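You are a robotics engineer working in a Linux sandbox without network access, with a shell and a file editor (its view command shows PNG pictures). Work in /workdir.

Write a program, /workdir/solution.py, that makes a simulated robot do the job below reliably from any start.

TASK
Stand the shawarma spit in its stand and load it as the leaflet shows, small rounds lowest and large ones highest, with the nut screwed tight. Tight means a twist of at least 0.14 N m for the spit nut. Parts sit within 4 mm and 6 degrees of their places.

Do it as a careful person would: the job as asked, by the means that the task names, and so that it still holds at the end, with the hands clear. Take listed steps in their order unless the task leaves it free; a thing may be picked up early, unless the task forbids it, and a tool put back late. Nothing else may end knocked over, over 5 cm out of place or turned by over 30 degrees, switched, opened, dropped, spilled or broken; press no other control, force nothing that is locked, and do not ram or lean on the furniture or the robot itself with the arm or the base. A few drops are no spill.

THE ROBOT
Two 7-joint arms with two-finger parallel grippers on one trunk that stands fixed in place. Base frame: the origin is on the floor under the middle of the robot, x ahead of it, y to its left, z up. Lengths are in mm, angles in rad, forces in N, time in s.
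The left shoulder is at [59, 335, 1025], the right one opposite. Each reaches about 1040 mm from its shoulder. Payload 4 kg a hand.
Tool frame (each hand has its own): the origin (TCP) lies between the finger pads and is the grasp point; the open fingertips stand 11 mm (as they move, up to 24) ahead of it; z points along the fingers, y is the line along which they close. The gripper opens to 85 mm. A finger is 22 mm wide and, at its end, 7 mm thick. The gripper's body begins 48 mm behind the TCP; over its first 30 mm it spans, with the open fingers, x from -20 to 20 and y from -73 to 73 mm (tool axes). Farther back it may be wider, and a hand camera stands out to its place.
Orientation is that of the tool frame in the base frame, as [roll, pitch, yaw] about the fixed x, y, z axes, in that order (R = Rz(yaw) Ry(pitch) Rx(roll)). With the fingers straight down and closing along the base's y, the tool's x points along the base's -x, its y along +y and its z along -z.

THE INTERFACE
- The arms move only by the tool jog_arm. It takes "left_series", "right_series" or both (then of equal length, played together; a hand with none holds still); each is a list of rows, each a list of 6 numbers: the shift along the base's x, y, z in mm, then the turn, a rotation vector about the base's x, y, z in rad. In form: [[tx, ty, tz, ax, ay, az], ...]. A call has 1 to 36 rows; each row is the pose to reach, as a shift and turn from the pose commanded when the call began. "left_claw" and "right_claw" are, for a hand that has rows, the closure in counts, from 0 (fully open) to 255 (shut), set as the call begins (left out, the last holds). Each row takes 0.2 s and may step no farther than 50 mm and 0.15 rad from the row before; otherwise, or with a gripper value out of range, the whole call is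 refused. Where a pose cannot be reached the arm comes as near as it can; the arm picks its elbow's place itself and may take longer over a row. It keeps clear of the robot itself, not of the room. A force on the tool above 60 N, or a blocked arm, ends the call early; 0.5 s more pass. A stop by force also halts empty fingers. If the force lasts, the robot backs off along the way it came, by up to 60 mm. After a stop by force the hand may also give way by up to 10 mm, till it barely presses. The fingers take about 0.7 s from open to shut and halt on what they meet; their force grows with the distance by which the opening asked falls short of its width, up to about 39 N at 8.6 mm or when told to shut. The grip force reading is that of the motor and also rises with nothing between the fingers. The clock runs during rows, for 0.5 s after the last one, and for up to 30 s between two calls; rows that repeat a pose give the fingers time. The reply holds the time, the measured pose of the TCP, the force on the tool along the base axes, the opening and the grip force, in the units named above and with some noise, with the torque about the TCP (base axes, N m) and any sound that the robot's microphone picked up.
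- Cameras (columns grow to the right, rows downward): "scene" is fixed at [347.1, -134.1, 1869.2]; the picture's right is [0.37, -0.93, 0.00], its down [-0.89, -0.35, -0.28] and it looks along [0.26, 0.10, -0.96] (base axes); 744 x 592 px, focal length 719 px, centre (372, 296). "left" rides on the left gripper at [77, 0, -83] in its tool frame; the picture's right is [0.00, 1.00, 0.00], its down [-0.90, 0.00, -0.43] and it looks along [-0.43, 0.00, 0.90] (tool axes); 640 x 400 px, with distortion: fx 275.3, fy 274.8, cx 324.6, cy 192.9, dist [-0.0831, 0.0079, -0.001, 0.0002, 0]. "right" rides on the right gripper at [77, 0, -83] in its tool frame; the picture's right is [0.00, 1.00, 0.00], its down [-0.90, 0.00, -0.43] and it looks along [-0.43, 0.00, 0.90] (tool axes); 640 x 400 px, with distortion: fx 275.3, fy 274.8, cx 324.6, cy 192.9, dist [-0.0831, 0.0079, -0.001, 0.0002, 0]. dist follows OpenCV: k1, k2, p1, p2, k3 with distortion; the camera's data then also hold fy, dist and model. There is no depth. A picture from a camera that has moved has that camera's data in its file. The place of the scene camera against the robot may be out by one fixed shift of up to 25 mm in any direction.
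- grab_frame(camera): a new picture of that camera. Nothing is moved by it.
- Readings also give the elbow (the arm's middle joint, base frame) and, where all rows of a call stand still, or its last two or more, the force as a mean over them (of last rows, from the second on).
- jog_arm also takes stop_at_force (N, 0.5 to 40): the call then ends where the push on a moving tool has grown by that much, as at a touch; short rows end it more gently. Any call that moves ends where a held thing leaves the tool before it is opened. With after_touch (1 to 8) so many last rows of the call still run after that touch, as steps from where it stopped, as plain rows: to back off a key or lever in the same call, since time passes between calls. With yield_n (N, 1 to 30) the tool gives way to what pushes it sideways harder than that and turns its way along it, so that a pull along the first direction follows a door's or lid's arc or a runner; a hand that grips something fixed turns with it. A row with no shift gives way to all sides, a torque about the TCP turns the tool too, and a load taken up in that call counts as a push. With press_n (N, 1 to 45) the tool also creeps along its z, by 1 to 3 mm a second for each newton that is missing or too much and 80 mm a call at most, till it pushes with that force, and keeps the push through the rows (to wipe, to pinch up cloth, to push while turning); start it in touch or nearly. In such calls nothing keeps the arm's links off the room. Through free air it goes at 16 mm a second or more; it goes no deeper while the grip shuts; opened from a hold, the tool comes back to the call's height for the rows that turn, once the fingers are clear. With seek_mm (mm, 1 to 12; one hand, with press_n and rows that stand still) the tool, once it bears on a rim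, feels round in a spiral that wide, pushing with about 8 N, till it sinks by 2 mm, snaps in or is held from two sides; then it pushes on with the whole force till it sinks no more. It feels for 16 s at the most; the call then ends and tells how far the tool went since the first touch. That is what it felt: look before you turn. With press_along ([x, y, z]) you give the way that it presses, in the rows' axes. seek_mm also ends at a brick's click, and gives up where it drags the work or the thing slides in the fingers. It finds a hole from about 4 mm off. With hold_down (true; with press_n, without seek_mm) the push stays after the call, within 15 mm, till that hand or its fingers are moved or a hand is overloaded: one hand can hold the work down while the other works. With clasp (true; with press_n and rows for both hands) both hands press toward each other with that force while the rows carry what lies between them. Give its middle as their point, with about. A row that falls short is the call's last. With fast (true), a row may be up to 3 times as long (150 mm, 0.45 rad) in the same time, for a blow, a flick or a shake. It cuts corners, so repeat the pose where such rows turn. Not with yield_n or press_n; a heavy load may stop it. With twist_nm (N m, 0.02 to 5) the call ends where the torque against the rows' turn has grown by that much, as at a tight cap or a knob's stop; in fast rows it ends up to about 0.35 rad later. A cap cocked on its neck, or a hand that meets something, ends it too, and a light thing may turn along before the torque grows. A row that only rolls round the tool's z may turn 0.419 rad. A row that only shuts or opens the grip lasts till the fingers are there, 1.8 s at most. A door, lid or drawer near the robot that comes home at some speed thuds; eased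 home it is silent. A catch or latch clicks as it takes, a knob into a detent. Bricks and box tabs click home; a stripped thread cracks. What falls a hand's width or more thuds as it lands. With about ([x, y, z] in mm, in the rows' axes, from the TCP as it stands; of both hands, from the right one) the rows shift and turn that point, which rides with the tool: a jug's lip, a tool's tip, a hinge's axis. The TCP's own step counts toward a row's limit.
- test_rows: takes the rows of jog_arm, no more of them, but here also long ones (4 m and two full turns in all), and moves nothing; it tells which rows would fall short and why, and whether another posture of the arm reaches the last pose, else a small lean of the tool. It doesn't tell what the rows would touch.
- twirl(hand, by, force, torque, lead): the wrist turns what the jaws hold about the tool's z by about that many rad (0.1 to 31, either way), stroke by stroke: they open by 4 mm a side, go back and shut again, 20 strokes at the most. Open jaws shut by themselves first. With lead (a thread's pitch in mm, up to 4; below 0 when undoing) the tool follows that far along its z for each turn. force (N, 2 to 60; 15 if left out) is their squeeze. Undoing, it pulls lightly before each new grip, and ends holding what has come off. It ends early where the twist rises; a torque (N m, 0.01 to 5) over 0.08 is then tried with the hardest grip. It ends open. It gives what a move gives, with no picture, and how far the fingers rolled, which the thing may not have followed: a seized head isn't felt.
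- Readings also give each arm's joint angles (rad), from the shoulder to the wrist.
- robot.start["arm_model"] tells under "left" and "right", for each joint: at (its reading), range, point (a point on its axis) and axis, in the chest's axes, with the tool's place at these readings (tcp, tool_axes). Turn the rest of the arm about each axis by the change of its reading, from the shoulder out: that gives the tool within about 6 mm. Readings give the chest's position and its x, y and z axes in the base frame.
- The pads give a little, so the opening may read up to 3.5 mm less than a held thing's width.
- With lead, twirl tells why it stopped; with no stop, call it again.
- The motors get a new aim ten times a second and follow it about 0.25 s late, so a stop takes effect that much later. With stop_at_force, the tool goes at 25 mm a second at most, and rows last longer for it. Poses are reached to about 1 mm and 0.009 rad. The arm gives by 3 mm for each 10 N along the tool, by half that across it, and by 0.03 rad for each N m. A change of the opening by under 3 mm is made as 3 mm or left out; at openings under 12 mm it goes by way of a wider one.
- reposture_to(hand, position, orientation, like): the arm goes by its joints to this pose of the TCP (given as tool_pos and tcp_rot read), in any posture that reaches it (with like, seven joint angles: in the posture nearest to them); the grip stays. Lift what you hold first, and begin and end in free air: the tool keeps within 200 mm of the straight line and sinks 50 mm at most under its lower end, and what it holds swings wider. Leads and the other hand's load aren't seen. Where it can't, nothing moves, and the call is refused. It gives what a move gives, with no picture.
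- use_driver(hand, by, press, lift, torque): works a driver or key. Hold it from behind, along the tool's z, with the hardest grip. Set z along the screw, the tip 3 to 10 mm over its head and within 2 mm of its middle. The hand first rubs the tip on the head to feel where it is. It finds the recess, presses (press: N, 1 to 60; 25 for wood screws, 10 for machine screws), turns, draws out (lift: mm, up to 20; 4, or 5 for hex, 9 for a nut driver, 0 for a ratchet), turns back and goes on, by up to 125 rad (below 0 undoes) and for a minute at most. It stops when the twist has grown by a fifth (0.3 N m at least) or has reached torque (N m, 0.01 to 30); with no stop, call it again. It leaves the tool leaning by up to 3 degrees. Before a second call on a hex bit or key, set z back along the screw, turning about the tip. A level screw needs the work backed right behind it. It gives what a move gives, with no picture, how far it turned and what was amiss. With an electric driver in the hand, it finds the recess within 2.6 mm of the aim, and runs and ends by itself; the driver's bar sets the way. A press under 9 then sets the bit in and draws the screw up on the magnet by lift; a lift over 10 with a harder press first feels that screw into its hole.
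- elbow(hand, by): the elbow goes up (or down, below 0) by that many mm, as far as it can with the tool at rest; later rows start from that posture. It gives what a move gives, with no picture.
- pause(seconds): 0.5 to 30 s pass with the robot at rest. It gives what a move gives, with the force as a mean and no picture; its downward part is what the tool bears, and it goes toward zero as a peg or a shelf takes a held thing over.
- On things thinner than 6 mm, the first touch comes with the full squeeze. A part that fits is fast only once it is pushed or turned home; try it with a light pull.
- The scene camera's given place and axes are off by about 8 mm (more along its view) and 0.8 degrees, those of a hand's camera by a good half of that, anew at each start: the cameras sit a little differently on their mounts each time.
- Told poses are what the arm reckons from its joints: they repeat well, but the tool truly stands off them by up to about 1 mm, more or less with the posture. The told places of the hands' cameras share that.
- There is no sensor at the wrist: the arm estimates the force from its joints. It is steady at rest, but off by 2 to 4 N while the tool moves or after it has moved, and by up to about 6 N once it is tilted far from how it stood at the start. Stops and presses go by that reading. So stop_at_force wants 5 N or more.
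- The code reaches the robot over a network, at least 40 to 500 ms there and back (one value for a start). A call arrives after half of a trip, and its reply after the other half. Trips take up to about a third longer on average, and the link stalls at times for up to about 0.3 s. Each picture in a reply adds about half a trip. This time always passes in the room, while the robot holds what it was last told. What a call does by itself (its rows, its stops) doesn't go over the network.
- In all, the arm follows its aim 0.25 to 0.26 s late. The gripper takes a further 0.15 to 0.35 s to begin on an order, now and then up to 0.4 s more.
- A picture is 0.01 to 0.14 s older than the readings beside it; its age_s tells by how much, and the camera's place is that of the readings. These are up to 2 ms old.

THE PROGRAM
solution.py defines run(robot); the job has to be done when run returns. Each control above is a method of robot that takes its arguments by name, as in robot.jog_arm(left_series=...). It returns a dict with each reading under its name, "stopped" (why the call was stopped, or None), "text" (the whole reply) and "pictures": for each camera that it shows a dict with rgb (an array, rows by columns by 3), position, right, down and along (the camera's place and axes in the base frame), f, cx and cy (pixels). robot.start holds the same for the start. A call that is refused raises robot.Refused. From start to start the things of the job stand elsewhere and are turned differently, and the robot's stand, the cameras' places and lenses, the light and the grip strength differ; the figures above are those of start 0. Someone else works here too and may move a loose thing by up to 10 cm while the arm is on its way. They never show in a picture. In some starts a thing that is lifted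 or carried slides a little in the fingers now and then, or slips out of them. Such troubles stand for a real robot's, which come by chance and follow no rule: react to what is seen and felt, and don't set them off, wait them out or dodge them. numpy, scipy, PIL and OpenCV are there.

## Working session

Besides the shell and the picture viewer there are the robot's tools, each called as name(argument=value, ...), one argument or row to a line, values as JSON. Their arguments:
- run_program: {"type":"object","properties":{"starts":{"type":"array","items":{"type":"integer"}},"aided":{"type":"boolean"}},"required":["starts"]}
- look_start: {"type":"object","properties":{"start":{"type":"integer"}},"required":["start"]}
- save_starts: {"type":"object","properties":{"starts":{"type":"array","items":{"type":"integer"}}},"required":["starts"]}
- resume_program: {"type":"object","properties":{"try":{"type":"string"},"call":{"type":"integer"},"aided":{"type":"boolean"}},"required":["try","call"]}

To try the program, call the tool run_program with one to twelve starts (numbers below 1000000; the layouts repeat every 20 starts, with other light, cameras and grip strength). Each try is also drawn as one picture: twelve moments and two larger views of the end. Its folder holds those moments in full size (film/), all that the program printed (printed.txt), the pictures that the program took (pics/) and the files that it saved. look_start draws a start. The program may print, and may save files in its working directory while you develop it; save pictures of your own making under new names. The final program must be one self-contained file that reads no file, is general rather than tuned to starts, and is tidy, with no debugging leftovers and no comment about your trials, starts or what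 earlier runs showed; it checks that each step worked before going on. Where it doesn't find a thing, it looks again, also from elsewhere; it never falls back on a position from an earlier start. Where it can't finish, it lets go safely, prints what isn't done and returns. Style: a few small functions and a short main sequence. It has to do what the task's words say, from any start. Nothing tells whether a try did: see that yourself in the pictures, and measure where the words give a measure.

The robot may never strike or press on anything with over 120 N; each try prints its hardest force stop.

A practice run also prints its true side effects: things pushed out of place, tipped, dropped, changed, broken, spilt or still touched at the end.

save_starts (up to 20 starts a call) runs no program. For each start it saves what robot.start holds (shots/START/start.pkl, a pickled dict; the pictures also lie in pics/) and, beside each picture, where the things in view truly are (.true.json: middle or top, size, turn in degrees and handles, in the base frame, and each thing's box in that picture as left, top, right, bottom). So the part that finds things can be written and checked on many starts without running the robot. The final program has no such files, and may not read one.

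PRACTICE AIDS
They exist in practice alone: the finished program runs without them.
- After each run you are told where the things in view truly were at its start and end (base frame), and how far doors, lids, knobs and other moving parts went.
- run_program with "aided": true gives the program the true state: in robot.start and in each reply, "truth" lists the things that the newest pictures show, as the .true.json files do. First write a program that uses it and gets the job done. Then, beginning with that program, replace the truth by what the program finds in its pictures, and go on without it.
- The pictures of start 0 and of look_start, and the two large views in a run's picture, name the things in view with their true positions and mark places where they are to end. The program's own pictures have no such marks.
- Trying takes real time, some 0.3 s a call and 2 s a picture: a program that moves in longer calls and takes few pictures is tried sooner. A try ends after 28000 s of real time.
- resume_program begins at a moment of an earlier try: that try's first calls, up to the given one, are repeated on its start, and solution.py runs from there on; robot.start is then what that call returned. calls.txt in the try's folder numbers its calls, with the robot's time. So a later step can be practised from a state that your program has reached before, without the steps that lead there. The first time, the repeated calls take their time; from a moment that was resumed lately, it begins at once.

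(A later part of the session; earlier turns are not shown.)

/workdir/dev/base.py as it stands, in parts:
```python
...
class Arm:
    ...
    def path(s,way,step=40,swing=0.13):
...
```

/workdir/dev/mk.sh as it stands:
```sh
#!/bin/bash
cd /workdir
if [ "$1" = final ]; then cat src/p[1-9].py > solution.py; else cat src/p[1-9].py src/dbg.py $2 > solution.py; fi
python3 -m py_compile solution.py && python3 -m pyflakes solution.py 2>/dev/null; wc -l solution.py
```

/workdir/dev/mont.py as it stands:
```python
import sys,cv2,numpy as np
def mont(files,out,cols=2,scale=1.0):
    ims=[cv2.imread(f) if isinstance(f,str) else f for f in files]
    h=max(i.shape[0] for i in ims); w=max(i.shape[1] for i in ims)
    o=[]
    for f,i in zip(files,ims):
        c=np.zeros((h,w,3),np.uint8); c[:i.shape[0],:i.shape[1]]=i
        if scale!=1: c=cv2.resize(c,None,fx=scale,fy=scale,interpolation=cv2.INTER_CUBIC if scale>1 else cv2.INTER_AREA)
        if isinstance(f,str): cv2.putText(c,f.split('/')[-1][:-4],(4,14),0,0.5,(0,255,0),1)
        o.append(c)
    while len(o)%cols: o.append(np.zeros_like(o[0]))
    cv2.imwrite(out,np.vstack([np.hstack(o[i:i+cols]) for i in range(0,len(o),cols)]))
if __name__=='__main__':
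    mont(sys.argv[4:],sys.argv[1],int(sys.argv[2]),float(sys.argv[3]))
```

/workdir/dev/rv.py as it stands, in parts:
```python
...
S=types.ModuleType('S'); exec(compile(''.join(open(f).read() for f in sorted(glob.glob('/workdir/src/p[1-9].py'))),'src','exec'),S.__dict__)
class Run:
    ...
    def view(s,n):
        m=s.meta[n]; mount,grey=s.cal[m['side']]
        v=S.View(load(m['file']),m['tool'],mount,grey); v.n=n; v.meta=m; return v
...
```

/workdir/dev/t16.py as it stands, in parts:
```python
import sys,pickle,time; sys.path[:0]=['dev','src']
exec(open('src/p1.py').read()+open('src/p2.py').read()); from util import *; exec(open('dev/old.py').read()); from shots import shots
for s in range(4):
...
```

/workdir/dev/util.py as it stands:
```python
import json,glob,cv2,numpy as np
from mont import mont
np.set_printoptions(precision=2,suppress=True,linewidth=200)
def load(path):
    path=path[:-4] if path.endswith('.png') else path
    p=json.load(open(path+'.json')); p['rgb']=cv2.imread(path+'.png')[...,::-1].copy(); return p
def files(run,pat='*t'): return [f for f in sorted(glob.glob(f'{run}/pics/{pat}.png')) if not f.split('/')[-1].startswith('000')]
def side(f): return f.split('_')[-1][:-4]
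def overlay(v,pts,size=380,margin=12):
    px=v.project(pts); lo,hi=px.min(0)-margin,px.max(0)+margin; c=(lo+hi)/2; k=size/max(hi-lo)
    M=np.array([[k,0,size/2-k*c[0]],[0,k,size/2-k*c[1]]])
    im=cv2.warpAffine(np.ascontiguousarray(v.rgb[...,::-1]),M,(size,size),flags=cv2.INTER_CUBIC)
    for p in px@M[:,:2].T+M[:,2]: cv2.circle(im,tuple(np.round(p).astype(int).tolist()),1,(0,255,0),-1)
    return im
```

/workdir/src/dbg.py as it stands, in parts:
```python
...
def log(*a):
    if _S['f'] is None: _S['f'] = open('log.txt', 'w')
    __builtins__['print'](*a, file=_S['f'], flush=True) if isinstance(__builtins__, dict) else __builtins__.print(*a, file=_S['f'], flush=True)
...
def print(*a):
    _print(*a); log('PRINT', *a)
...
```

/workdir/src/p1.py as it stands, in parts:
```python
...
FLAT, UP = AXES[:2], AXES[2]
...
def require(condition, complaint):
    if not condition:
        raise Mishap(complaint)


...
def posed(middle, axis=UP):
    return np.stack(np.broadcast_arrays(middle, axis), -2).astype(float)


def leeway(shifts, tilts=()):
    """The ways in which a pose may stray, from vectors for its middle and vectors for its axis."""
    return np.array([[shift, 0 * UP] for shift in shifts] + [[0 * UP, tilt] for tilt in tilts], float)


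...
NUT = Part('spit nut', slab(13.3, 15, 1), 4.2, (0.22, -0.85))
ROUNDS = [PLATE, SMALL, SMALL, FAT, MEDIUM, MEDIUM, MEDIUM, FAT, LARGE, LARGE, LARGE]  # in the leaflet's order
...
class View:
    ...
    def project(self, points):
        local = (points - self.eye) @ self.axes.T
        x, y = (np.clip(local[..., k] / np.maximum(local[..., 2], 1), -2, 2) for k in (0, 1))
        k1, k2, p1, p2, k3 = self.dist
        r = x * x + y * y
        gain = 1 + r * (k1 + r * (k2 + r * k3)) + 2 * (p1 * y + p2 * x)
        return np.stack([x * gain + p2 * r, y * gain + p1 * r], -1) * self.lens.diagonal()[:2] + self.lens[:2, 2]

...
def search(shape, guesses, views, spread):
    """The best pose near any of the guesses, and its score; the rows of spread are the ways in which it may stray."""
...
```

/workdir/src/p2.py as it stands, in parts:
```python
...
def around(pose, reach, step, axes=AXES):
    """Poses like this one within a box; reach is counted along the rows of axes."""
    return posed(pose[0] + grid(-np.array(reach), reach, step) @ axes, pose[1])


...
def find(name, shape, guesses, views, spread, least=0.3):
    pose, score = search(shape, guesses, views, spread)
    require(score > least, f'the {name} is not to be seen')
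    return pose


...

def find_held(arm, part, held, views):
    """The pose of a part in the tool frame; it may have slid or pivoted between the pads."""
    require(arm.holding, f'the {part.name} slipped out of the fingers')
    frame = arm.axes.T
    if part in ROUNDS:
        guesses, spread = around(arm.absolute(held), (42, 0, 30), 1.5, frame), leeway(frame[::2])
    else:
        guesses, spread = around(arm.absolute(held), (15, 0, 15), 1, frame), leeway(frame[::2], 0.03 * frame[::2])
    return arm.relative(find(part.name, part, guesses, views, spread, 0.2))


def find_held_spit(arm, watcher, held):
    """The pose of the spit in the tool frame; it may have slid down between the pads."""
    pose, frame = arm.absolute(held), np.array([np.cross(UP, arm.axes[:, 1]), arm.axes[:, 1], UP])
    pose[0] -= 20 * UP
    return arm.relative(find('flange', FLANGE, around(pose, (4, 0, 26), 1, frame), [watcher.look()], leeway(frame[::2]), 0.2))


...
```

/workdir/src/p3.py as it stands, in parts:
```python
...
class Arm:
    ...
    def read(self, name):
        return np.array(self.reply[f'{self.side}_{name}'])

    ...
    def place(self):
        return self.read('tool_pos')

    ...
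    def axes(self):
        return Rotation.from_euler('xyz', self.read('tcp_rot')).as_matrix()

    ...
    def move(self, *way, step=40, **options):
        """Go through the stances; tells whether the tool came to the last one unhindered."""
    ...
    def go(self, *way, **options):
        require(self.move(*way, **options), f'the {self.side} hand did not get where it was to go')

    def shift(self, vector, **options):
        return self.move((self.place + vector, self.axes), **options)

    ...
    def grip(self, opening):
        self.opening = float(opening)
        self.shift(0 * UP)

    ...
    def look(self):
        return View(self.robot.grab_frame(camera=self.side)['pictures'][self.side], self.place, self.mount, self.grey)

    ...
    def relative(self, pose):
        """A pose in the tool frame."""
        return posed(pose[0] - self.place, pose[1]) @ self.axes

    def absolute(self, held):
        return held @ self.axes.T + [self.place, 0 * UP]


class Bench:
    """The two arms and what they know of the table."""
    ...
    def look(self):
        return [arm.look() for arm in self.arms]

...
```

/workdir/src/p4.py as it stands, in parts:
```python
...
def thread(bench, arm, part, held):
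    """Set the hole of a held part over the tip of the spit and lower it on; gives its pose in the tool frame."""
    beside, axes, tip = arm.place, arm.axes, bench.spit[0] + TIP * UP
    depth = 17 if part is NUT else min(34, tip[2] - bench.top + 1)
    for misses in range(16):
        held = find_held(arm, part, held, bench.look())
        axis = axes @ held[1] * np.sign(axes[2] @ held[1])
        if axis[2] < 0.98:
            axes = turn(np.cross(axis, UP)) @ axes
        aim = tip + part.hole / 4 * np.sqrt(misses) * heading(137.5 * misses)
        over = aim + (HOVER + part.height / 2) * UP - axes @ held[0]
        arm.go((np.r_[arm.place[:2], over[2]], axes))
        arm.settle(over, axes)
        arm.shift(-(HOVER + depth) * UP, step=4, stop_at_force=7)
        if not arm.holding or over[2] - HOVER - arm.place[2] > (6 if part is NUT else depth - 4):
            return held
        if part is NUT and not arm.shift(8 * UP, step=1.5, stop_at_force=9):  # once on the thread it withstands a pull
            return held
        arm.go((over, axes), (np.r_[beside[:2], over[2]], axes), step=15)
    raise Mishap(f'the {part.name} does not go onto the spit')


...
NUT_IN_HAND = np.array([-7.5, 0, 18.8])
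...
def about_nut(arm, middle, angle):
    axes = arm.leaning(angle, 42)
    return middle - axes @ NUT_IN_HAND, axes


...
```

```bash
cd /workdir && cat dev/rv.py && cat > dev/t1.py <<'E'
import sys; sys.path.insert(0,'dev')
from rv import *
ims=[]
for run,ns in (('022_start4',(67,68)),('021_start0',(387,388)),('021_start5',(399,400))):
    R=Run(run); row=[]
    for n in ns:
        v=R.view(n); t=[x for x in R.M[n]['truth'] if 'nut' in x['name']][0]
        c=v.project(np.array(t['centre'])); x,y=c.astype(int)
        im=cv2.copyMakeBorder(v.rgb,80,80,80,80,0)[y+20:y+140,x+0:x+160]
        row.append(cv2.resize(im,None,fx=3,fy=3,interpolation=cv2.INTER_CUBIC))
    ims.append(np.hstack(row))
cv2.imwrite('dev/t1.png',np.vstack(ims)[...,::-1])
E
python3 dev/t1.py
```

```text
"""Offline access to the views of a run."""
import sys,pickle,glob,types,numpy as np,cv2
sys.path.insert(0,'/workdir/dev')
from util import load,overlay
from mont import mont
S=types.ModuleType('S'); exec(compile(''.join(open(f).read() for f in sorted(glob.glob('/workdir/src/p[1-9].py'))),'src','exec'),S.__dict__)
class Run:
    def __init__(s,name):
        s.dir='/workdir/runs/'+name; d=pickle.load(open(s.dir+'/views.pkl','rb')); s.cal=d['cal']
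        fs=[f for f in glob.glob(s.dir+'/pics/*.png') if not f.split('/')[-1].startswith('000_')]
        fs.sort(key=lambda f:int(f.split('/')[-1].split('_')[0]))
        s.meta={v['n']:dict(v,file=f) for v,f in zip(d['views'],fs)}
        assert all(m['side'] in m['file'] for m in s.meta.values())
    def view(s,n):
        m=s.meta[n]; mount,grey=s.cal[m['side']]
        v=S.View(load(m['file']),m['tool'],mount,grey); v.n=n; v.meta=m; return v
    def truth(s,n,key):
        return [t for t in s.meta[n]['truth'] if key in t['name']]
    def show(s,ns,out='/workdir/v/a.png',cols=2,scale=1.3):
        mont([s.meta[n]['file'] for n in ns],out,cols,scale)Traceback (most recent call last):
  File "/workdir/dev/t1.py", line 7, in <module>
    v=R.view(n); t=[x for x in R.M[n]['truth'] if 'nut' in x['name']][0]
                               ^^^
AttributeError: 'Run' object has no attribute 'M'
```

```bash
cd /workdir && sed -i 's/R.M\[n\]/R.meta[n]/' dev/t1.py && python3 dev/t1.py
```

```text
(no output)
```

View /workdir/dev/t1.png

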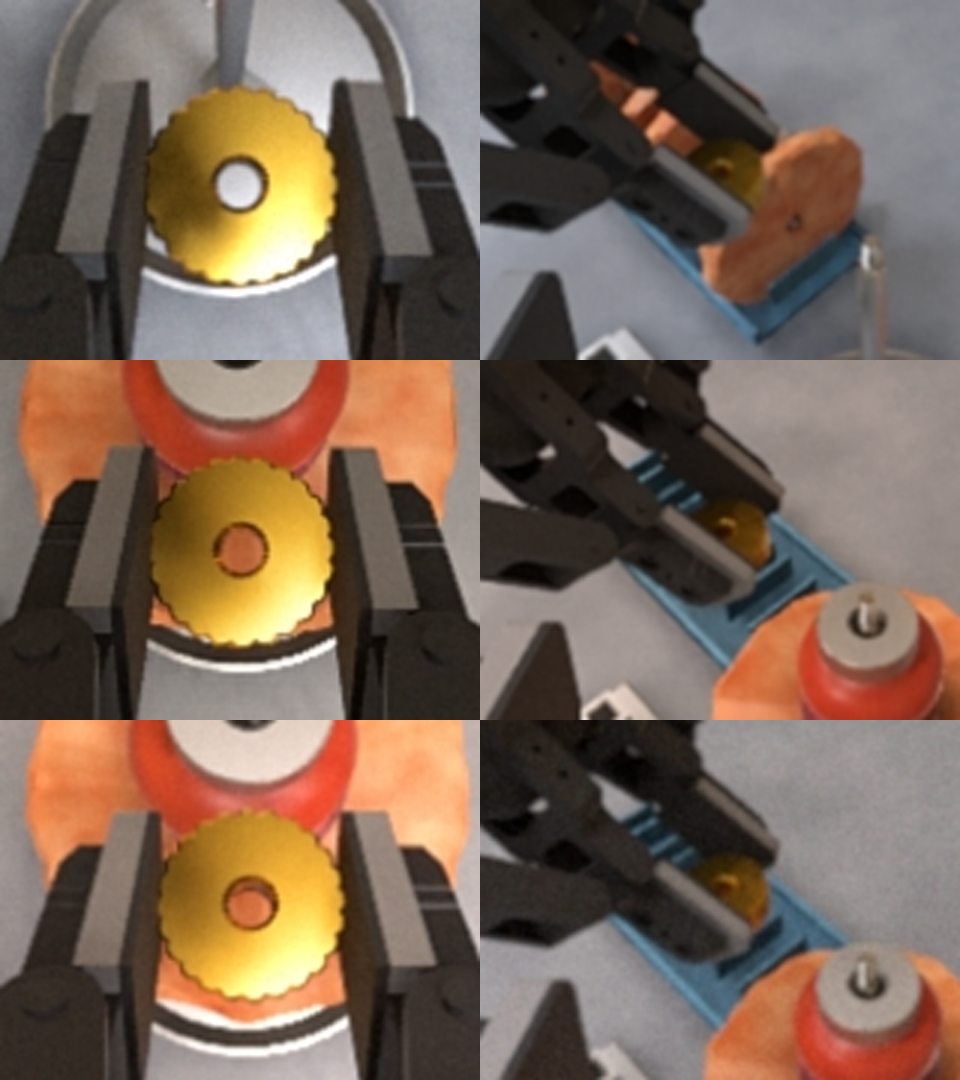

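```bash
cd /workdir && cat > dev/t2.py <<'E'
import sys,re; sys.path.insert(0,'dev')
from rv import *
np.set_printoptions(precision=1,suppress=True,linewidth=200)
class A: pass
res={}
for d in sorted(glob.glob('runs/02[0-2]*')):
    R=Run(d.split('/')[-1])
    for l in open(d+'/log.txt'):
        m=re.match(r'\s+see find_held:\d+\s+(spit nut|top collar|tomato|onion half) \[.*score \S+ \[(\d+), (\d+)\].*true (\[.*?\]) tilt (\d+)',l)
        if not m: continue
        part=[p for p in S.TOPS if p.name==m[1]][0]; c=np.array(eval(m[4])); vs=[R.view(int(m[2])),R.view(int(m[3]))]
        vs.sort(key=lambda v:np.linalg.norm(v.tool-c)); fr=vs[0].meta['axes'].T
        g=S.around(S.posed(c+[1,0,2]),(15,0,15),1,fr); out=[]
        for views,sp in ((vs,S.leeway(fr[::2],0.03*fr[::2])),(vs[:1],S.leeway(fr[::2],0.03*fr[::2])),(vs[:1],S.leeway(fr[::2])),(vs[:1],S.leeway(fr*[[1],[.3],[1]]))):
            p,s=S.search(part,g,views,sp); out.append(np.r_[p[0]-c,np.degrees(np.arccos(abs(p[1,2]))),s*100])
        res.setdefault(m[1],[]).append(out)
for k,v in res.items():
    v=np.array(v); print(k)
    if k=='spit nut':
        for r in v: print(*r)
    print('mean',*v.mean(0)); print('std ',*v.std(0)); print('max ',*abs(v).max(0))
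E
python3 dev/t2.py
```

```text
spit nut
[-0.1  1.5 -2.5  8.  29.2] [-0.1  1.6  3.6  3.9 55.8] [-0.   1.4  4.1  0.  53.1] [ 0.4  1.6  1.9  0.  53.7]
[ 0.7  0.4 -0.6  1.  26.9] [ 0.7  0.4 -3.2  1.8 53.7] [ 0.6  0.5 -2.4  0.  52.9] [-0.4 -0.3 -0.1  0.  55.5]
[ 0.8  0.2 -0.4  3.3 27. ] [ 0.5  0.7  1.1  0.4 54. ] [ 0.6  0.6  0.9  0.  54.2] [ 0.5  0.5  0.6  0.  55.4]
[ 0.7  0.4  0.5  1.6 22. ] [ 1.  -0.   7.9  3.7 42.3] [ 0.8  0.3  7.8  0.  39.1] [ 1.6  1.  12.3  0.  41.4]
[ 0.9  0.2  8.8  4.8 22.1] [ 1.2 -0.2  5.7  3.4 44.2] [ 1.5 -0.6  4.1  0.  43.6] [ 0.8 -1.2  0.6  0.  46.7]
[ 0.   1.4  8.8  7.3 24. ] [ 0.   1.4  9.2  6.9 48.2] [ 0.2  1.2  9.5  0.  45.4] [ 0.4  1.3 10.6  0.  46.3]
[-0.4  2.   9.4  7.3 25.9] [-0.4  2.   9.2  7.4 51.7] [-0.2  1.7  9.   0.  47.7] [-0.8  0.4  1.6  0.  53.4]
[-0.5  2.2  8.8  5.1 22.3] [-0.7  2.4 13.8  5.8 44.7] [-0.9  2.7 13.2  0.  41.8] [-1.2 -0.3 -1.8  0.  47.3]
[ 0.9  0.2 -0.4  0.8 24.4] [ 0.8  0.3  0.8  0.5 47.9] [ 0.8  0.3  0.6  0.  47.4] [ 0.8  0.4  1.2  0.  47.7]
[ 0.6  0.5 -0.4  4.6 28.9] [ 0.9  0.2  0.3  1.  58.2] [ 0.9  0.1  0.6  0.  57.1] [ 1.1  0.3  0.2  0.  58.7]
[-0.1  1.5  6.7  8.2 23.3] [-0.7  2.5  6.7  5.3 46.5] [-0.4  2.   6.8  0.  46.6] [-1.   1.3  2.1  0.  47.4]
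[-0.   1.4  7.6  8.8 23.6] [-0.1  1.5  8.3  8.7 47.1] [-0.4  1.9  7.7  0.  46.4] [-1.3  1.   1.9  0.  47.6]
[ 0.3  1.  -1.2  4.3 23.8] [ 0.3  1.   4.4  5.1 45.9] [-0.1  1.5  6.8  0.  45.2] [-0.8  0.5  0.6  0.  45.8]
[ 0.1  1.2  8.7  8.7 28.9] [ 0.1  1.3  7.3  8.7 57.8] [ 0.6  0.5  5.2  0.  50.8] [ 0.4 -0.1  3.1  0.  54.5]
[ 0.5  0.7 12.7  9.2 26. ] [ 0.3  1.  11.   8.9 51.9] [ 0.1  1.3 11.6  0.  48.5] [-1.2  0.5  4.4  0.  55.9]
mean [ 0.3  1.   4.4  5.5 25.2] [ 0.3  1.1  5.7  4.8 50. ] [ 0.3  1.   5.7  0.  48. ] [-0.   0.5  2.6  0.  50.5]
std  [0.5 0.6 5.  2.8 2.4] [0.6 0.8 4.4 2.9 4.9] [0.6 0.8 4.3 0.  4.7] [0.9 0.7 3.7 0.  4.9]
max  [ 0.9  2.2 12.7  9.2 29.2] [ 1.2  2.5 13.8  8.9 58.2] [ 1.5  2.7 13.2  0.  57.1] [ 1.6  1.6 12.3  0.  58.7]
onion half
mean [ 0.9 -0.1 -0.4  4.  49.5] [ 0.6 -0.6  5.8  4.1 62. ] [ 0.4 -0.9  5.6  0.  60.3] [-0.3 -0.5  3.5  0.  64.1]
std  [0.4 0.6 1.3 3.  3.9] [0.6 0.8 1.5 1.6 5.7] [0.4 0.5 1.7 0.  5.7] [0.6 0.6 1.2 0.  4.9]
max  [ 1.7  1.1  2.9  9.2 56.7] [ 1.4  1.7  7.5  6.1 70.8] [ 1.   1.7  7.3  0.  69.5] [ 0.9  1.3  5.8  0.  70.7]
tomato
mean [-0.  -1.4  1.2  3.4 47.3] [ 0.1 -1.2  5.3  4.6 54.8] [ 0.2 -1.2  4.9  0.  53.7] [-0.5 -0.7  2.8  0.  58.8]
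std  [0.3 0.4 1.2 2.  4.7] [0.5 0.6 1.3 2.2 7.2] [0.4 0.6 1.3 0.  7.1] [0.7 0.7 1.1 0.  5.4]
max  [ 0.5  2.2  2.8  6.7 57. ] [ 0.7  2.3  6.8  7.2 68.3] [ 0.9  2.2  6.6  0.  67.1] [ 1.2  1.9  4.8  0.  67.6]
top collar
mean [ 0.4 -0.8 -0.5  4.1 46.1] [ 0.5 -0.7 -2.4  2.7 69.4] [ 0.5 -0.7 -2.5  0.  68.6] [-0.2 -0.4  1.3  0.  75. ]
std  [0.4 0.6 3.1 3.2 3.8] [0.4 0.6 5.  2.4 5.8] [0.3 0.5 4.9 0.  6.1] [0.9 0.5 1.  0.  2.3]
max  [ 1.1  1.6  7.3  9.  51.8] [ 1.2  1.5  9.7  9.2 75.3] [ 1.2  1.4 10.1  0.  75.3] [ 1.4  0.9  3.2  0.  77.8]
```

```bash
cd /workdir && sed -i 's/for views,sp in .*/for views,sp in ((vs,S.leeway(fr[::2],0.03*fr[::2])),(vs,S.leeway(fr*[[1],[.3],[1]],0.03*fr[::2])),(vs,S.leeway(fr*[[1],[.3],[1]],0.015*fr[::2])),(vs[:1],S.leeway(S.FLAT))):/; s/p,s=S.search(part,g,views,sp)/p,s=S.search(part,g if len(views)>1 else S.around(S.posed(c+[1,0,3]),(8,8,0),1),views,sp)/' dev/t2.py && python3 dev/t2.py | grep -v '^\['
```

```text
spit nut
mean [ 0.3  1.   4.4  5.5 25.2] [-0.1  0.5  3.2  5.1 26.2] [-0.1  0.4  2.6  2.9 25.6] [-0.2  0.3  3.   0.  50.3]
std  [0.5 0.6 5.  2.8 2.4] [0.8 1.1 4.2 3.1 2.4] [0.8 0.9 3.5 2.3 2.5] [0.8 0.7 0.  0.  4.5]
max  [ 0.9  2.2 12.7  9.2 29.2] [ 1.4  2.2  8.7 11.1 30.7] [ 1.4  2.   8.5  7.  30. ] [ 1.5  1.6  3.   0.  55.3]
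onion half
mean [ 0.9 -0.1 -0.4  4.  49.5] [ 0.3  0.3  0.8  3.1 52.1] [-0.1 -0.3  0.4  3.1 51.5] [-0.2 -0.4  3.   0.  63.7]
std  [0.4 0.6 1.3 3.  3.9] [0.6 0.8 1.4 2.6 3.5] [0.4 0.8 1.6 2.8 3.3] [0.7 0.6 0.  0.  5.3]
max  [ 1.7  1.1  2.9  9.2 56.7] [ 1.6  1.5  2.9  7.6 58.5] [ 0.7  1.5  2.7  9.8 57.2] [ 0.9  1.3  3.   0.  71.2]
tomato
mean [-0.  -1.4  1.2  3.4 47.3] [-0.5 -0.7  2.3  2.5 49.8] [-0.4 -0.6  1.9  1.2 49.2] [-0.5 -0.7  3.   0.  58.2]
std  [0.3 0.4 1.2 2.  4.7] [0.6 0.7 1.3 2.2 3.8] [0.6 0.7 0.9 1.1 3.5] [0.8 0.7 0.  0.  5.5]
max  [ 0.5  2.2  2.8  6.7 57. ] [ 1.3  1.6  4.6  7.1 57.1] [ 1.3  2.   3.3  3.5 56. ] [ 1.4  2.   3.   0.  67.2]
top collar
mean [ 0.4 -0.8 -0.5  4.1 46.1] [-0.2 -0.5  0.6  2.  48.9] [-0.2 -0.5  0.4  1.6 48.8] [-0.2 -0.4  3.   0.  73.6]
std  [0.4 0.6 3.1 3.2 3.8] [0.7 0.6 2.4 2.1 3.3] [0.7 0.6 2.4 1.1 3.2] [0.9 0.5 0.  0.  2.4]
max  [ 1.1  1.6  7.3  9.  51.8] [ 1.4  1.5  6.9  7.8 53.5] [ 1.4  1.7  6.3  4.  53.4] [ 1.4  1.   3.   0.  76.3]
```

```bash
cd /workdir && python3 - <<'E'
s=open('src/p2.py').read()
old=s[s.index("def find_held(arm"):s.index("def find_held_spit")]
new='''def find_held(bench, arm, part, held):
    """The pose of a part in the tool frame; it may have slid or pivoted between the pads."""
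    require(arm.holding, f'the {part.name} slipped out of the fingers')
    frame, pose = arm.axes.T, arm.absolute(held)
    if part in ROUNDS:
        guesses, views, spread = around(pose, (42, 0, 30), 1.5, frame), bench.look(), leeway(frame[::2])
    elif part is NUT:  # the fingers hide it from the other hand
        guesses, views, spread = around(pose, (8, 8, 0), 1), [arm.look()], leeway(FLAT)
    else:
        guesses, views, spread = around(pose, (15, 0, 15), 1, frame), bench.look(), leeway(frame * [[1], [0.3], [1]], 0.02 * frame[::2])
    return arm.relative(find(part.name, part, guesses, views, spread, 0.2))


'''
s=s.replace(old,new); open('src/p2.py','w').write(s)
s=open('src/p4.py').read()
s=s.replace("find_held(arm, part, held, bench.look())","find_held(bench, arm, part, held)").replace("(6 if part is NUT else depth - 4)","(4 if part is NUT else depth - 7)")
open('src/p4.py','w').write(s)
E
dev/mk.sh dev dev/n6.py
```

```text
995 solution.py
```

run_program(
  starts=[4,8],
  aided=true,
)

```text
start 4: the program ran to its end; ended at 810 s after 465 calls; force stops 0; side effects: none; picture: runs/023_start4/film.png
truly, at the start (base frame, mm): shawarma spit middle [625.0, 170.0, 877.0], turned -90.0 degrees; foot plate middle [760.0, -194.0, 787.0], turned 90.0 degrees; small chicken round middle [760.0, 286.0, 789.0], turned 90.0 degrees; small chicken round middle [760.0, -286.0, 789.0], turned 90.0 degrees; fat round middle [760.0, 194.0, 794.0], turned 90.0 degrees; medium chicken round middle [760.0, 240.0, 799.0], turned -180.0 degrees; medium chicken round middle [760.0, -148.0, 799.0], turned -180.0 degrees; medium chicken round middle [760.0, -378.0, 799.0], turned -180.0 degrees; fat round middle [760.0, -332.0, 794.0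], turned 90.0 degrees; large chicken round middle [760.0, 332.0, 809.0], turned 90.0 degrees; large chicken round middle [760.0, 148.0, 809.0], turned 90.0 degrees; large chicken round middle [760.0, -240.0, 809.0], turned 90.0 degrees; onion half middle [543.0, -149.0, 750.0], turned -74.0 degrees; cored tomato middle [647.0, -270.0, 757.0], turned -98.0 degrees; top collar middle [640.0, -368.0, 746.0], turned -53.0 degrees; spit nut middle [637.0, 279.0, 747.0], turned -97.0 degrees
truly, at the end (base frame, mm): shawarma spit middle [690.0, 0.0, 877.0], turned -92.0 degrees; foot plate middle [760.0, -194.0, 787.0], turned 90.0 degrees; small chicken round middle [760.0, 286.0, 789.0], turned 90.0 degrees; small chicken round middle [760.0, -286.0, 789.0], turned 90.0 degrees; fat round middle [760.0, 194.0, 794.0], turned 90.0 degrees; medium chicken round middle [760.0, 240.0, 799.0], turned -180.0 degrees; medium chicken round middle [760.0, -148.0, 799.0], turned -180.0 degrees; medium chicken round middle [760.0, -378.0, 799.0], turned -180.0 degrees; fat round middle [760.0, -332.0, 794.0], turned 90.0 degrees; large chicken round middle [760.0, 332.0, 809.0], turned 90.0 degrees; large chicken round middle [760.0, 148.0, 809.0], turned 90.0 degrees; large chicken round middle [760.0, -240.0, 809.0], turned 90.0 degrees; onion half middle [543.0, -149.0, 750.0], turned -74.0 degrees; cored tomato middle [647.0, -270.0, 757.0], turned -98.0 degrees; top collar middle [640.0, -368.0, 746.0], turned -53.0 degrees; spit nut middle [690.0, 0.0, 1002.0], turned -124.0 degrees

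start 8: the program ran to its end; ended at 756 s after 466 calls; force stops 0; side effects: none; picture: runs/023_start8/film.png
truly, at the start (base frame, mm): shawarma spit middle [625.0, 170.0, 877.0], turned -90.0 degrees; foot plate middle [760.0, -194.0, 787.0], turned 90.0 degrees; small chicken round middle [760.0, 286.0, 789.0], turned 90.0 degrees; small chicken round middle [760.0, -286.0, 789.0], turned 90.0 degrees; fat round middle [760.0, 194.0, 794.0], turned 90.0 degrees; medium chicken round middle [760.0, 240.0, 799.0], turned 180.0 degrees; medium chicken round middle [760.0, -148.0, 799.0], turned 180.0 degrees; medium chicken round middle [760.0, -378.0, 799.0], turned 180.0 degrees; fat round middle [760.0, -332.0, 794.0], turned 90.0 degrees; large chicken round middle [760.0, 332.0, 809.0], turned 90.0 degrees; large chicken round middle [760.0, 148.0, 809.0], turned 90.0 degrees; large chicken round middle [760.0, -240.0, 809.0], turned 90.0 degrees; onion half middle [631.0, -171.0, 750.0], turned -71.0 degrees; cored tomato middle [532.0, -168.0, 757.0], turned -81.0 degrees; top collar middle [558.0, -323.0, 746.0], turned -127.0 degrees; spit nut middle [511.0, 256.0, 747.0], turned -62.0 degrees
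truly, at the end (base frame, mm): shawarma spit middle [690.0, 0.0, 877.0], turned -91.0 degrees; foot plate middle [760.0, -194.0, 787.0], turned 90.0 degrees; small chicken round middle [760.0, 286.0, 789.0], turned 90.0 degrees; small chicken round middle [760.0, -286.0, 789.0], turned 90.0 degrees; fat round middle [760.0, 194.0, 794.0], turned 90.0 degrees; medium chicken round middle [760.0, 240.0, 799.0], turned 180.0 degrees; medium chicken round middle [760.0, -148.0, 799.0], turned 180.0 degrees; medium chicken round middle [760.0, -378.0, 799.0], turned 180.0 degrees; fat round middle [760.0, -332.0, 794.0], turned 90.0 degrees; large chicken round middle [760.0, 332.0, 809.0], turned 90.0 degrees; large chicken round middle [760.0, 148.0, 809.0], turned 90.0 degrees; large chicken round middle [760.0, -240.0, 809.0], turned 90.0 degrees; onion half middle [631.0, -171.0, 750.0], turned -71.0 degrees; cored tomato middle [532.0, -168.0, 757.0], turned -81.0 degrees; top collar middle [558.0, -323.0, 746.0], turned -127.0 degrees; spit nut middle [690.0, 0.0, 1001.0], turned -86.0 degrees
```

```bash
cd /workdir; for s in 4 8; do echo == $s; python3 - <<E
import re,numpy as np
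rows=[]
for l in open('runs/023_start$s/log.txt'):
    m=re.match(r'TEST (\d+) (\S+) (\w+) (\S+) \[(.*?)\] \[(.*?)\] \[(.*?)\] (.*)',l)
    if m: rows.append((int(m[1]),float(m[2]),m[3]=='True',float(m[4]),*[float(m[k].split()[2]) for k in (5,6,7)],re.search(r'\], (\S+),',m[8])[1] if '],' in m[8] else ''))
for T in (0.1,0.14,0.18,0.22,0.28,0.36):
    print(T,' '.join(f"{r[0]}:{'--' if r[2] else int(r[3])}({r[5]-r[6]:.2f})" for r in rows if r[1]==T))
print([r[-1] for r in rows][15:30])
E
done; grep -m1 "TEST.*False" runs/023_start4/log.txt
```

```text
== 4
0.1 0:--(0.01) 6:83(0.01) 12:55(-0.02) 18:--(0.00) 24:54(-0.01) 30:--(0.17) 36:58(0.03) 42:56(0.01)
0.14 1:--(-0.04) 7:63(-0.01) 13:61(-0.03) 19:--(-0.01) 25:61(0.11) 31:55(-0.02) 37:66(0.06) 43:62(-0.03)
0.18 2:--(0.01) 8:--(0.19) 14:55(-0.02) 20:65(0.02) 26:--(0.04) 32:53(-0.08) 38:--(0.08) 44:64(0.01)
0.22 3:--(0.03) 9:72(0.02) 15:--(0.01) 21:--(0.00) 27:56(-0.05) 33:63(0.03) 39:64(0.14) 45:61(-0.04)
0.28 4:69(-0.05) 10:84(0.08) 16:--(0.01) 22:--(-0.02) 28:68(0.01) 34:--(0.12) 40:55(0.01) 46:--(0.08)
0.36 5:--(0.00) 11:--(0.10) 17:--(0.03) 23:--(0.07) 29:--(0.16) 35:64(-0.02) 41:--(-0.02) 47:--(0.00)
['140.0', '37.0', '-69.0', '-172.0', '84.0', '-3.0', '-35.0', '-66.0', '-98.0', '-100.0', '-106.0', '-118.0', '-118.0', '-124.0', '-123.0']
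== 8
0.1 0:52(0.07) 6:52(-0.03) 12:54(-0.03) 18:52(-0.05) 24:62(-0.04) 30:62(0.05) 36:54(-0.01) 42:55(0.00)
0.14 1:73(-0.03) 7:--(0.01) 13:--(0.12) 19:63(0.01) 25:58(0.01) 31:53(-0.04) 37:55(-0.01) 43:56(0.02)
0.18 2:55(0.01) 8:--(-0.06) 14:--(0.08) 20:--(0.00) 26:--(0.10) 32:57(0.00) 38:58(0.03) 44:53(0.02)
0.22 3:60(-0.01) 9:55(0.01) 15:--(0.17) 21:--(-0.02) 27:--(0.02) 33:56(-0.03) 39:56(0.04) 45:56(0.02)
0.28 4:--(0.03) 10:--(-0.01) 16:--(0.02) 22:--(0.01) 28:67(-0.01) 34:65(-0.06) 40:58(0.00) 46:58(-0.02)
0.36 5:--(0.01) 11:--(0.01) 17:--(-0.13) 23:--(0.02) 29:62(-0.08) 35:59(-0.01) 41:59(0.01) 47:--(-0.02)
['-135.0', '121.0', '20.0', '-54.0', '-137.0', '118.0', '86.0', '56.0', '25.0', '14.0', '8.0', '-25.0', '-56.0', '-70.0', '-78.0']
TEST 4 0.28 False 69.6 [-0.05  0.09 -0.07] [0.2  0.13 0.07] [0.23 0.1  0.12] stopped in row 8 (left hand): the torque grew by the amount asked; the commanded pose is now the measured one ([690.0, 0.0, 1006.0], 93.0, [999.0, 1014.0])
```

```bash
cd /workdir && grep MIDDLE runs/023_start4/log.txt; tail -8 runs/023_start4/calls.txt | cut -c1-120; tail -7 runs/023_start4/log.txt | cut -c1-170; cat > dev/n7.py <<'E'

def _ang(arm):
    z = arm.axes[:, 2]; return -np.degrees(np.arctan2(z[1], z[0]))
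def _run0(robot):
    bench = Bench(robot); arm = bench.left; arm.opening = 38
    middle = arm.place + arm.axes @ NUT_IN_HAND
    start = arm.place, arm.axes
    for F, step in ((8, 2), (12, 2), (16, 2), (20, 2), (26, 2), (34, 2), (None, 2), (None, 0.5)):
        arm.go(start); arm.grip(0); f0 = arm.read('wrist_force'); z0 = arm.place[2]
        ok = arm.shift(-12 * UP, step=step, **(dict(stop_at_force=F) if F else {}))
        f1 = arm.read('wrist_force'); z1 = arm.place[2]
        arm.reply = robot.pause(seconds=1); f2 = arm.read('wrist_force')
        arm.reply = robot.pause(seconds=2); f3 = arm.read('wrist_force')
        arm.grip(38); f4 = arm.read('wrist_force')
        log('TEST', F, ok, round(z1 - z0, 1), f0, f1, f2, f3, f4)
    arm.go(start)
    for k in range(10):
        rate = (0.12, 0.03)[k % 2]
        seq = lambda a, b: [about_nut(arm, middle, x) for x in np.linspace(a, b, int(abs(b - a) / np.degrees(rate * 0.95)) + 2)[1:]]
        arm.grip(0); m0 = arm.read('moment')
        arm.go(*seq(40, 70)); m1 = arm.read('moment')
        arm.reply = robot.pause(seconds=1); m2 = arm.read('moment')
        arm.reply = robot.pause(seconds=2); m3 = arm.read('moment')
        arm.grip(38); m4 = arm.read('moment')
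        arm.reply = robot.pause(seconds=1); m5 = arm.read('moment')
        log('TWIST', rate, np.array([m0, m1, m2, m3, m4, m5])[:, 2])
        arm.go(*seq(70, 40))
E
dev/mk.sh dev dev/n7.py
```

```text
MIDDLE [689.507570982155, -0.5283451409967685, 1007.9543701084242] 1001.4543701084242
458 796.8 s jog_arm
459 797.9 s jog_arm
460 798.0 s grab_frame
461 800.4 s jog_arm
462 801.6 s jog_arm
463 803.1 s jog_arm
464 805.5 s jog_arm
465 809.6 s reposture_to
 459  797.9 jog _run0:990              l [ 689.6    7.2 1021.3] F [-0. -2. -0.] w 38.0 0.0 q [-0.1  1.  -0.9  0.9  0.   1.1  1.1] 
TEST 47 0.36 True 84.2 [-0.12  0.07  0.14] [-0.33  0.05  0.16] [-0.18  0.    0.16] None ([690.0, 0.0, 1002.0], -124.0, [994.0, 1009.0])
 461  800.4 jog _run0:993              l [ 683.8    4.1 1021.6] F [ 0. -0. -2.] w 38.0 0.0 q [ 0.2  0.6 -0.4  1.5  0.   0.4  0.3] 
 462  801.6 jog _run0:994              l [ 683.9    4.3 1021.9] F [-0. -0. -2.] w 44.9 0.1 q [ 0.2  0.6 -0.4  1.5  0.   0.4  0.3] 
 463  803.1 jog _run0:994              l [ 684.1    3.5 1071.4] F [ 1. -0. -1.] w 44.9 0.1 q [ 0.2  0.5 -0.4  1.4  0.   0.6  0.3] 
 464  805.5 jog home:570               l [ 579.1  270.  1080.2] F [ 2. -1. -1.] w 44.9 0.1 q [-1.1  0.3 -1.2  2.3  0.1 -0.4  0.2] 
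 465  809.6 rep reposture:563          l [ 580.9  270.1 1080.8] F [ 0.  0. -1.] w 44.9 0.2 q [ 0.   0.1  0.1  2.3  0.7 -0.5 -0.5] 
984 solution.py
```

resume_program(
  try="023_start4",
  call=461,
  aided=true,
)

```text
start 4: the program crashed; ended at 821 s after 13 calls; force stops 0; side effects: none; picture: runs/024_start4/film.png
truly, at the start (base frame, mm): shawarma spit middle [625.0, 170.0, 877.0], turned -90.0 degrees; foot plate middle [760.0, -194.0, 787.0], turned 90.0 degrees; small chicken round middle [760.0, 286.0, 789.0], turned 90.0 degrees; small chicken round middle [760.0, -286.0, 789.0], turned 90.0 degrees; fat round middle [760.0, 194.0, 794.0], turned 90.0 degrees; medium chicken round middle [760.0, 240.0, 799.0], turned -180.0 degrees; medium chicken round middle [760.0, -148.0, 799.0], turned -180.0 degrees; medium chicken round middle [760.0, -378.0, 799.0], turned -180.0 degrees; fat round middle [760.0, -332.0, 794.0], turned 90.0 degrees; large chicken round middle [760.0, 332.0, 809.0], turned 90.0 degrees; large chicken round middle [760.0, 148.0, 809.0], turned 90.0 degrees; large chicken round middle [760.0, -240.0, 809.0], turned 90.0 degrees; onion half middle [543.0, -149.0, 750.0], turned -74.0 degrees; cored tomato middle [647.0, -270.0, 757.0], turned -98.0 degrees; top collar middle [640.0, -368.0, 746.0], turned -53.0 degrees; spit nut middle [637.0, 279.0, 747.0], turned -97.0 degrees
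truly, at the end (base frame, mm): shawarma spit middle [690.0, 0.0, 877.0], turned -92.0 degrees; foot plate middle [760.0, -194.0, 787.0], turned 90.0 degrees; small chicken round middle [760.0, 286.0, 789.0], turned 90.0 degrees; small chicken round middle [760.0, -286.0, 789.0], turned 90.0 degrees; fat round middle [760.0, 194.0, 794.0], turned 90.0 degrees; medium chicken round middle [760.0, 240.0, 799.0], turned -180.0 degrees; medium chicken round middle [760.0, -148.0, 799.0], turned -180.0 degrees; medium chicken round middle [760.0, -378.0, 799.0], turned -180.0 degrees; fat round middle [760.0, -332.0, 794.0], turned 90.0 degrees; large chicken round middle [760.0, 332.0, 809.0], turned 90.0 degrees; large chicken round middle [760.0, 148.0, 809.0], turned 90.0 degrees; large chicken round middle [760.0, -240.0, 809.0], turned 90.0 degrees; onion half middle [543.0, -149.0, 750.0], turned -74.0 degrees; cored tomato middle [647.0, -270.0, 757.0], turned -98.0 degrees; top collar middle [640.0, -368.0, 746.0], turned -53.0 degrees; spit nut middle [690.0, 0.0, 1002.0], turned -124.0 degrees
Traceback (most recent call last):
  File "solution.py", line 956, in run
    try: _run0(_Spy(robot))
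         ~~~~~^^^^^^^^^^^^^
  File "solution.py", line 966, in _run0
    arm.go(start); arm.grip(0); f0 = arm.read('wrist_force'); z0 = arm.place[2]
    ~~~~~~^^^^^^^
  File "solution.py", line 521, in go
    require(self.move(*way, **options), f'the {self.side} hand did not get where it was to go')
    ~~~~~~~^^^^^^^^^^^^^^^^^^^^^^^^^^^^^^^^^^^^^^^^^^^^^^^^^^^^^^^^^^^^^^^^^^^^^^^^^^^^^^^^^^^^
  File "solution.py", line 24, in require
    raise Mishap(complaint)
<run_path>.Mishap: the left hand did not get where it was to go
```

```bash
cd /workdir; head -18 runs/024_start4/log.txt | cut -c1-260
```

```text
   1  801.2 jog _run0:966              l [ 683.9    4.3 1021.6] F [-0. -0. -2.] w 38.0 0.0 q [ 0.2  0.6 -0.4  1.5  0.   0.4  0.3] 
   2  802.5 jog _run0:966              l [ 684.     4.3 1021.5] F [ 0. -0. -2.] w 27.6 20.0 q [ 0.2  0.6 -0.4  1.5  0.   0.4  0.3] 
   3  804.4 jog _run0:967              l [ 684.9    4.1 1021.4] F [ 0.  0. -1.] w 27.6 19.7 q [ 0.2  0.6 -0.4  1.5  0.   0.4  0.3] STOP stopped in row 6 (left hand): the force on the tool changed by as much as was asked; the commanded p
   4  806.0 pau _run0:969              r [ 580.1 -270.  1079.5] F [-0.  2.  1.] w 85.2 0.0 q [-0.   0.1  0.1  2.3  0.7 -0.5 -0.5] 
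   5  808.7 pau _run0:970              r [ 580.1 -270.  1079.5] F [-0.  2.  1.] w 85.2 0.0 q [-0.   0.1  0.1  2.3  0.7 -0.5 -0.5] 
   6  809.9 jog _run0:971              l [ 684.1    4.2 1021.6] F [ 0. -0. -0.] w 37.6 0.1 q [ 0.2  0.6 -0.4  1.4  0.   0.4  0.3] 
TEST 8 False -0.1 [ 0.1 -0.4 -2. ] [ 0.   0.2 -0.7] [ 0.4 -0.3 -1. ] [ 0.5 -0.2 -1. ] [ 0.4 -0.4 -0.3]
   7  810.8 jog _run0:966              l [ 683.9    4.2 1021.5] F [-0. -0. -0.] w 37.6 0.0 q [ 0.2  0.6 -0.4  1.5  0.   0.4  0.3] 
   8  812.2 jog _run0:966              l [ 683.7    4.  1021.3] F [ 0.  0. -1.] w 27.6 19.8 q [ 0.2  0.6 -0.4  1.5  0.   0.4  0.3] 
   9  814.2 jog _run0:967              l [ 684.9    3.9 1020.3] F [-0.  1. 11.] w 27.6 20.0 q [ 0.2  0.6 -0.4  1.5  0.   0.4  0.3] 
  10  815.9 pau _run0:969              r [ 579.8 -270.  1079.7] F [-0.  2.  1.] w 85.2 0.0 q [-0.   0.1  0.1  2.3  0.7 -0.5 -0.5] 
  11  818.6 pau _run0:970              r [ 579.8 -270.  1079.7] F [-0.  2.  1.] w 85.2 0.1 q [-0.   0.1  0.1  2.3  0.7 -0.5 -0.5] 
  12  820.2 jog _run0:971              l [ 685.1    3.8 1020.1] F [ 1. -0. -0.] w 37.6 0.1 q [ 0.2  0.6 -0.4  1.5  0.   0.4  0.3] 
TEST 12 False -1.0 [ 0.5  0.4 -0.8] [-0.1  1.4 11.1] [ 0.1  1.  10.8] [ 0.2  1.1 10.9] [ 1.3 -0.1 -0.5]
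  13  821.2 jog _run0:966              l [ 682.4    4.1 1011.1] F [-1. -1.  0.] w 37.6 0.0 q [ 0.2  0.6 -0.4  1.5  0.   0.4  0.3] 
Traceback (most recent call last):
  File "solution.py", line 956, in run
    try: _run0(_Spy(robot))
```

```bash
cd /workdir && python3 - <<'E'
s=open('dev/n7.py').read()
s=s.replace("""        arm.go(start); arm.grip(0); f0""","""        arm.move(start); arm.move(start); arm.move(start); arm.grip(0); f0""")
s=s.replace("f1 = arm.read('wrist_force'); z1","txt = arm.reply['text']; f1 = arm.read('wrist_force'); z1")
s=s.replace("f0, f1, f2, f3, f4)","f0, f1, f2, f3, f4)\n        if F == 12: log(txt)")
s=s.replace("    arm.go(start)\n","    arm.move(start); arm.move(start); arm.move(start)\n")
s=s.replace("((8, 2), (12, 2), (16, 2), (20, 2), (26, 2), (34, 2), (None, 2), (None, 0.5))","((12, 2), (20, 2), (34, 2), (None, 2), (None, 0.5))")
open('dev/n7.py','w').write(s)
E
dev/mk.sh dev dev/n7.py
```

```text
985 solution.py
```

resume_program(
  try="023_start4",
  call=461,
  aided=true,
)

```text
start 4: the program ran to its end; ended at 1018 s after 113 calls; force stops 0; side effects: none; picture: runs/025_start4/film.png
truly, at the start (base frame, mm): shawarma spit middle [625.0, 170.0, 877.0], turned -90.0 degrees; foot plate middle [760.0, -194.0, 787.0], turned 90.0 degrees; small chicken round middle [760.0, 286.0, 789.0], turned 90.0 degrees; small chicken round middle [760.0, -286.0, 789.0], turned 90.0 degrees; fat round middle [760.0, 194.0, 794.0], turned 90.0 degrees; medium chicken round middle [760.0, 240.0, 799.0], turned -180.0 degrees; medium chicken round middle [760.0, -148.0, 799.0], turned -180.0 degrees; medium chicken round middle [760.0, -378.0, 799.0], turned -180.0 degrees; fat round middle [760.0,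 -332.0, 794.0], turned 90.0 degrees; large chicken round middle [760.0, 332.0, 809.0], turned 90.0 degrees; large chicken round middle [760.0, 148.0, 809.0], turned 90.0 degrees; large chicken round middle [760.0, -240.0, 809.0], turned 90.0 degrees; onion half middle [543.0, -149.0, 750.0], turned -74.0 degrees; cored tomato middle [647.0, -270.0, 757.0], turned -98.0 degrees; top collar middle [640.0, -368.0, 746.0], turned -53.0 degrees; spit nut middle [637.0, 279.0, 747.0], turned -97.0 degrees
truly, at the end (base frame, mm): shawarma spit middle [690.0, 0.0, 877.0], turned -92.0 degrees; foot plate middle [760.0, -194.0, 787.0], turned 90.0 degrees; small chicken round middle [760.0, 286.0, 789.0], turned 90.0 degrees; small chicken round middle [760.0, -286.0, 789.0], turned 90.0 degrees; fat round middle [760.0, 194.0, 794.0], turned 90.0 degrees; medium chicken round middle [760.0, 240.0, 799.0], turned -180.0 degrees; medium chicken round middle [760.0, -148.0, 799.0], turned -180.0 degrees; medium chicken round middle [760.0, -378.0, 799.0], turned -180.0 degrees; fat round middle [760.0, -332.0, 794.0], turned 90.0 degrees; large chicken round middle [760.0, 332.0, 809.0], turned 90.0 degrees; large chicken round middle [760.0, 148.0, 809.0], turned 90.0 degrees; large chicken round middle [760.0, -240.0, 809.0], turned 90.0 degrees; onion half middle [543.0, -149.0, 750.0], turned -74.0 degrees; cored tomato middle [647.0, -270.0, 757.0], turned -98.0 degrees; top collar middle [640.0, -368.0, 746.0], turned -53.0 degrees; spit nut middle [690.0, 0.0, 1001.0], turned -123.0 degrees
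```

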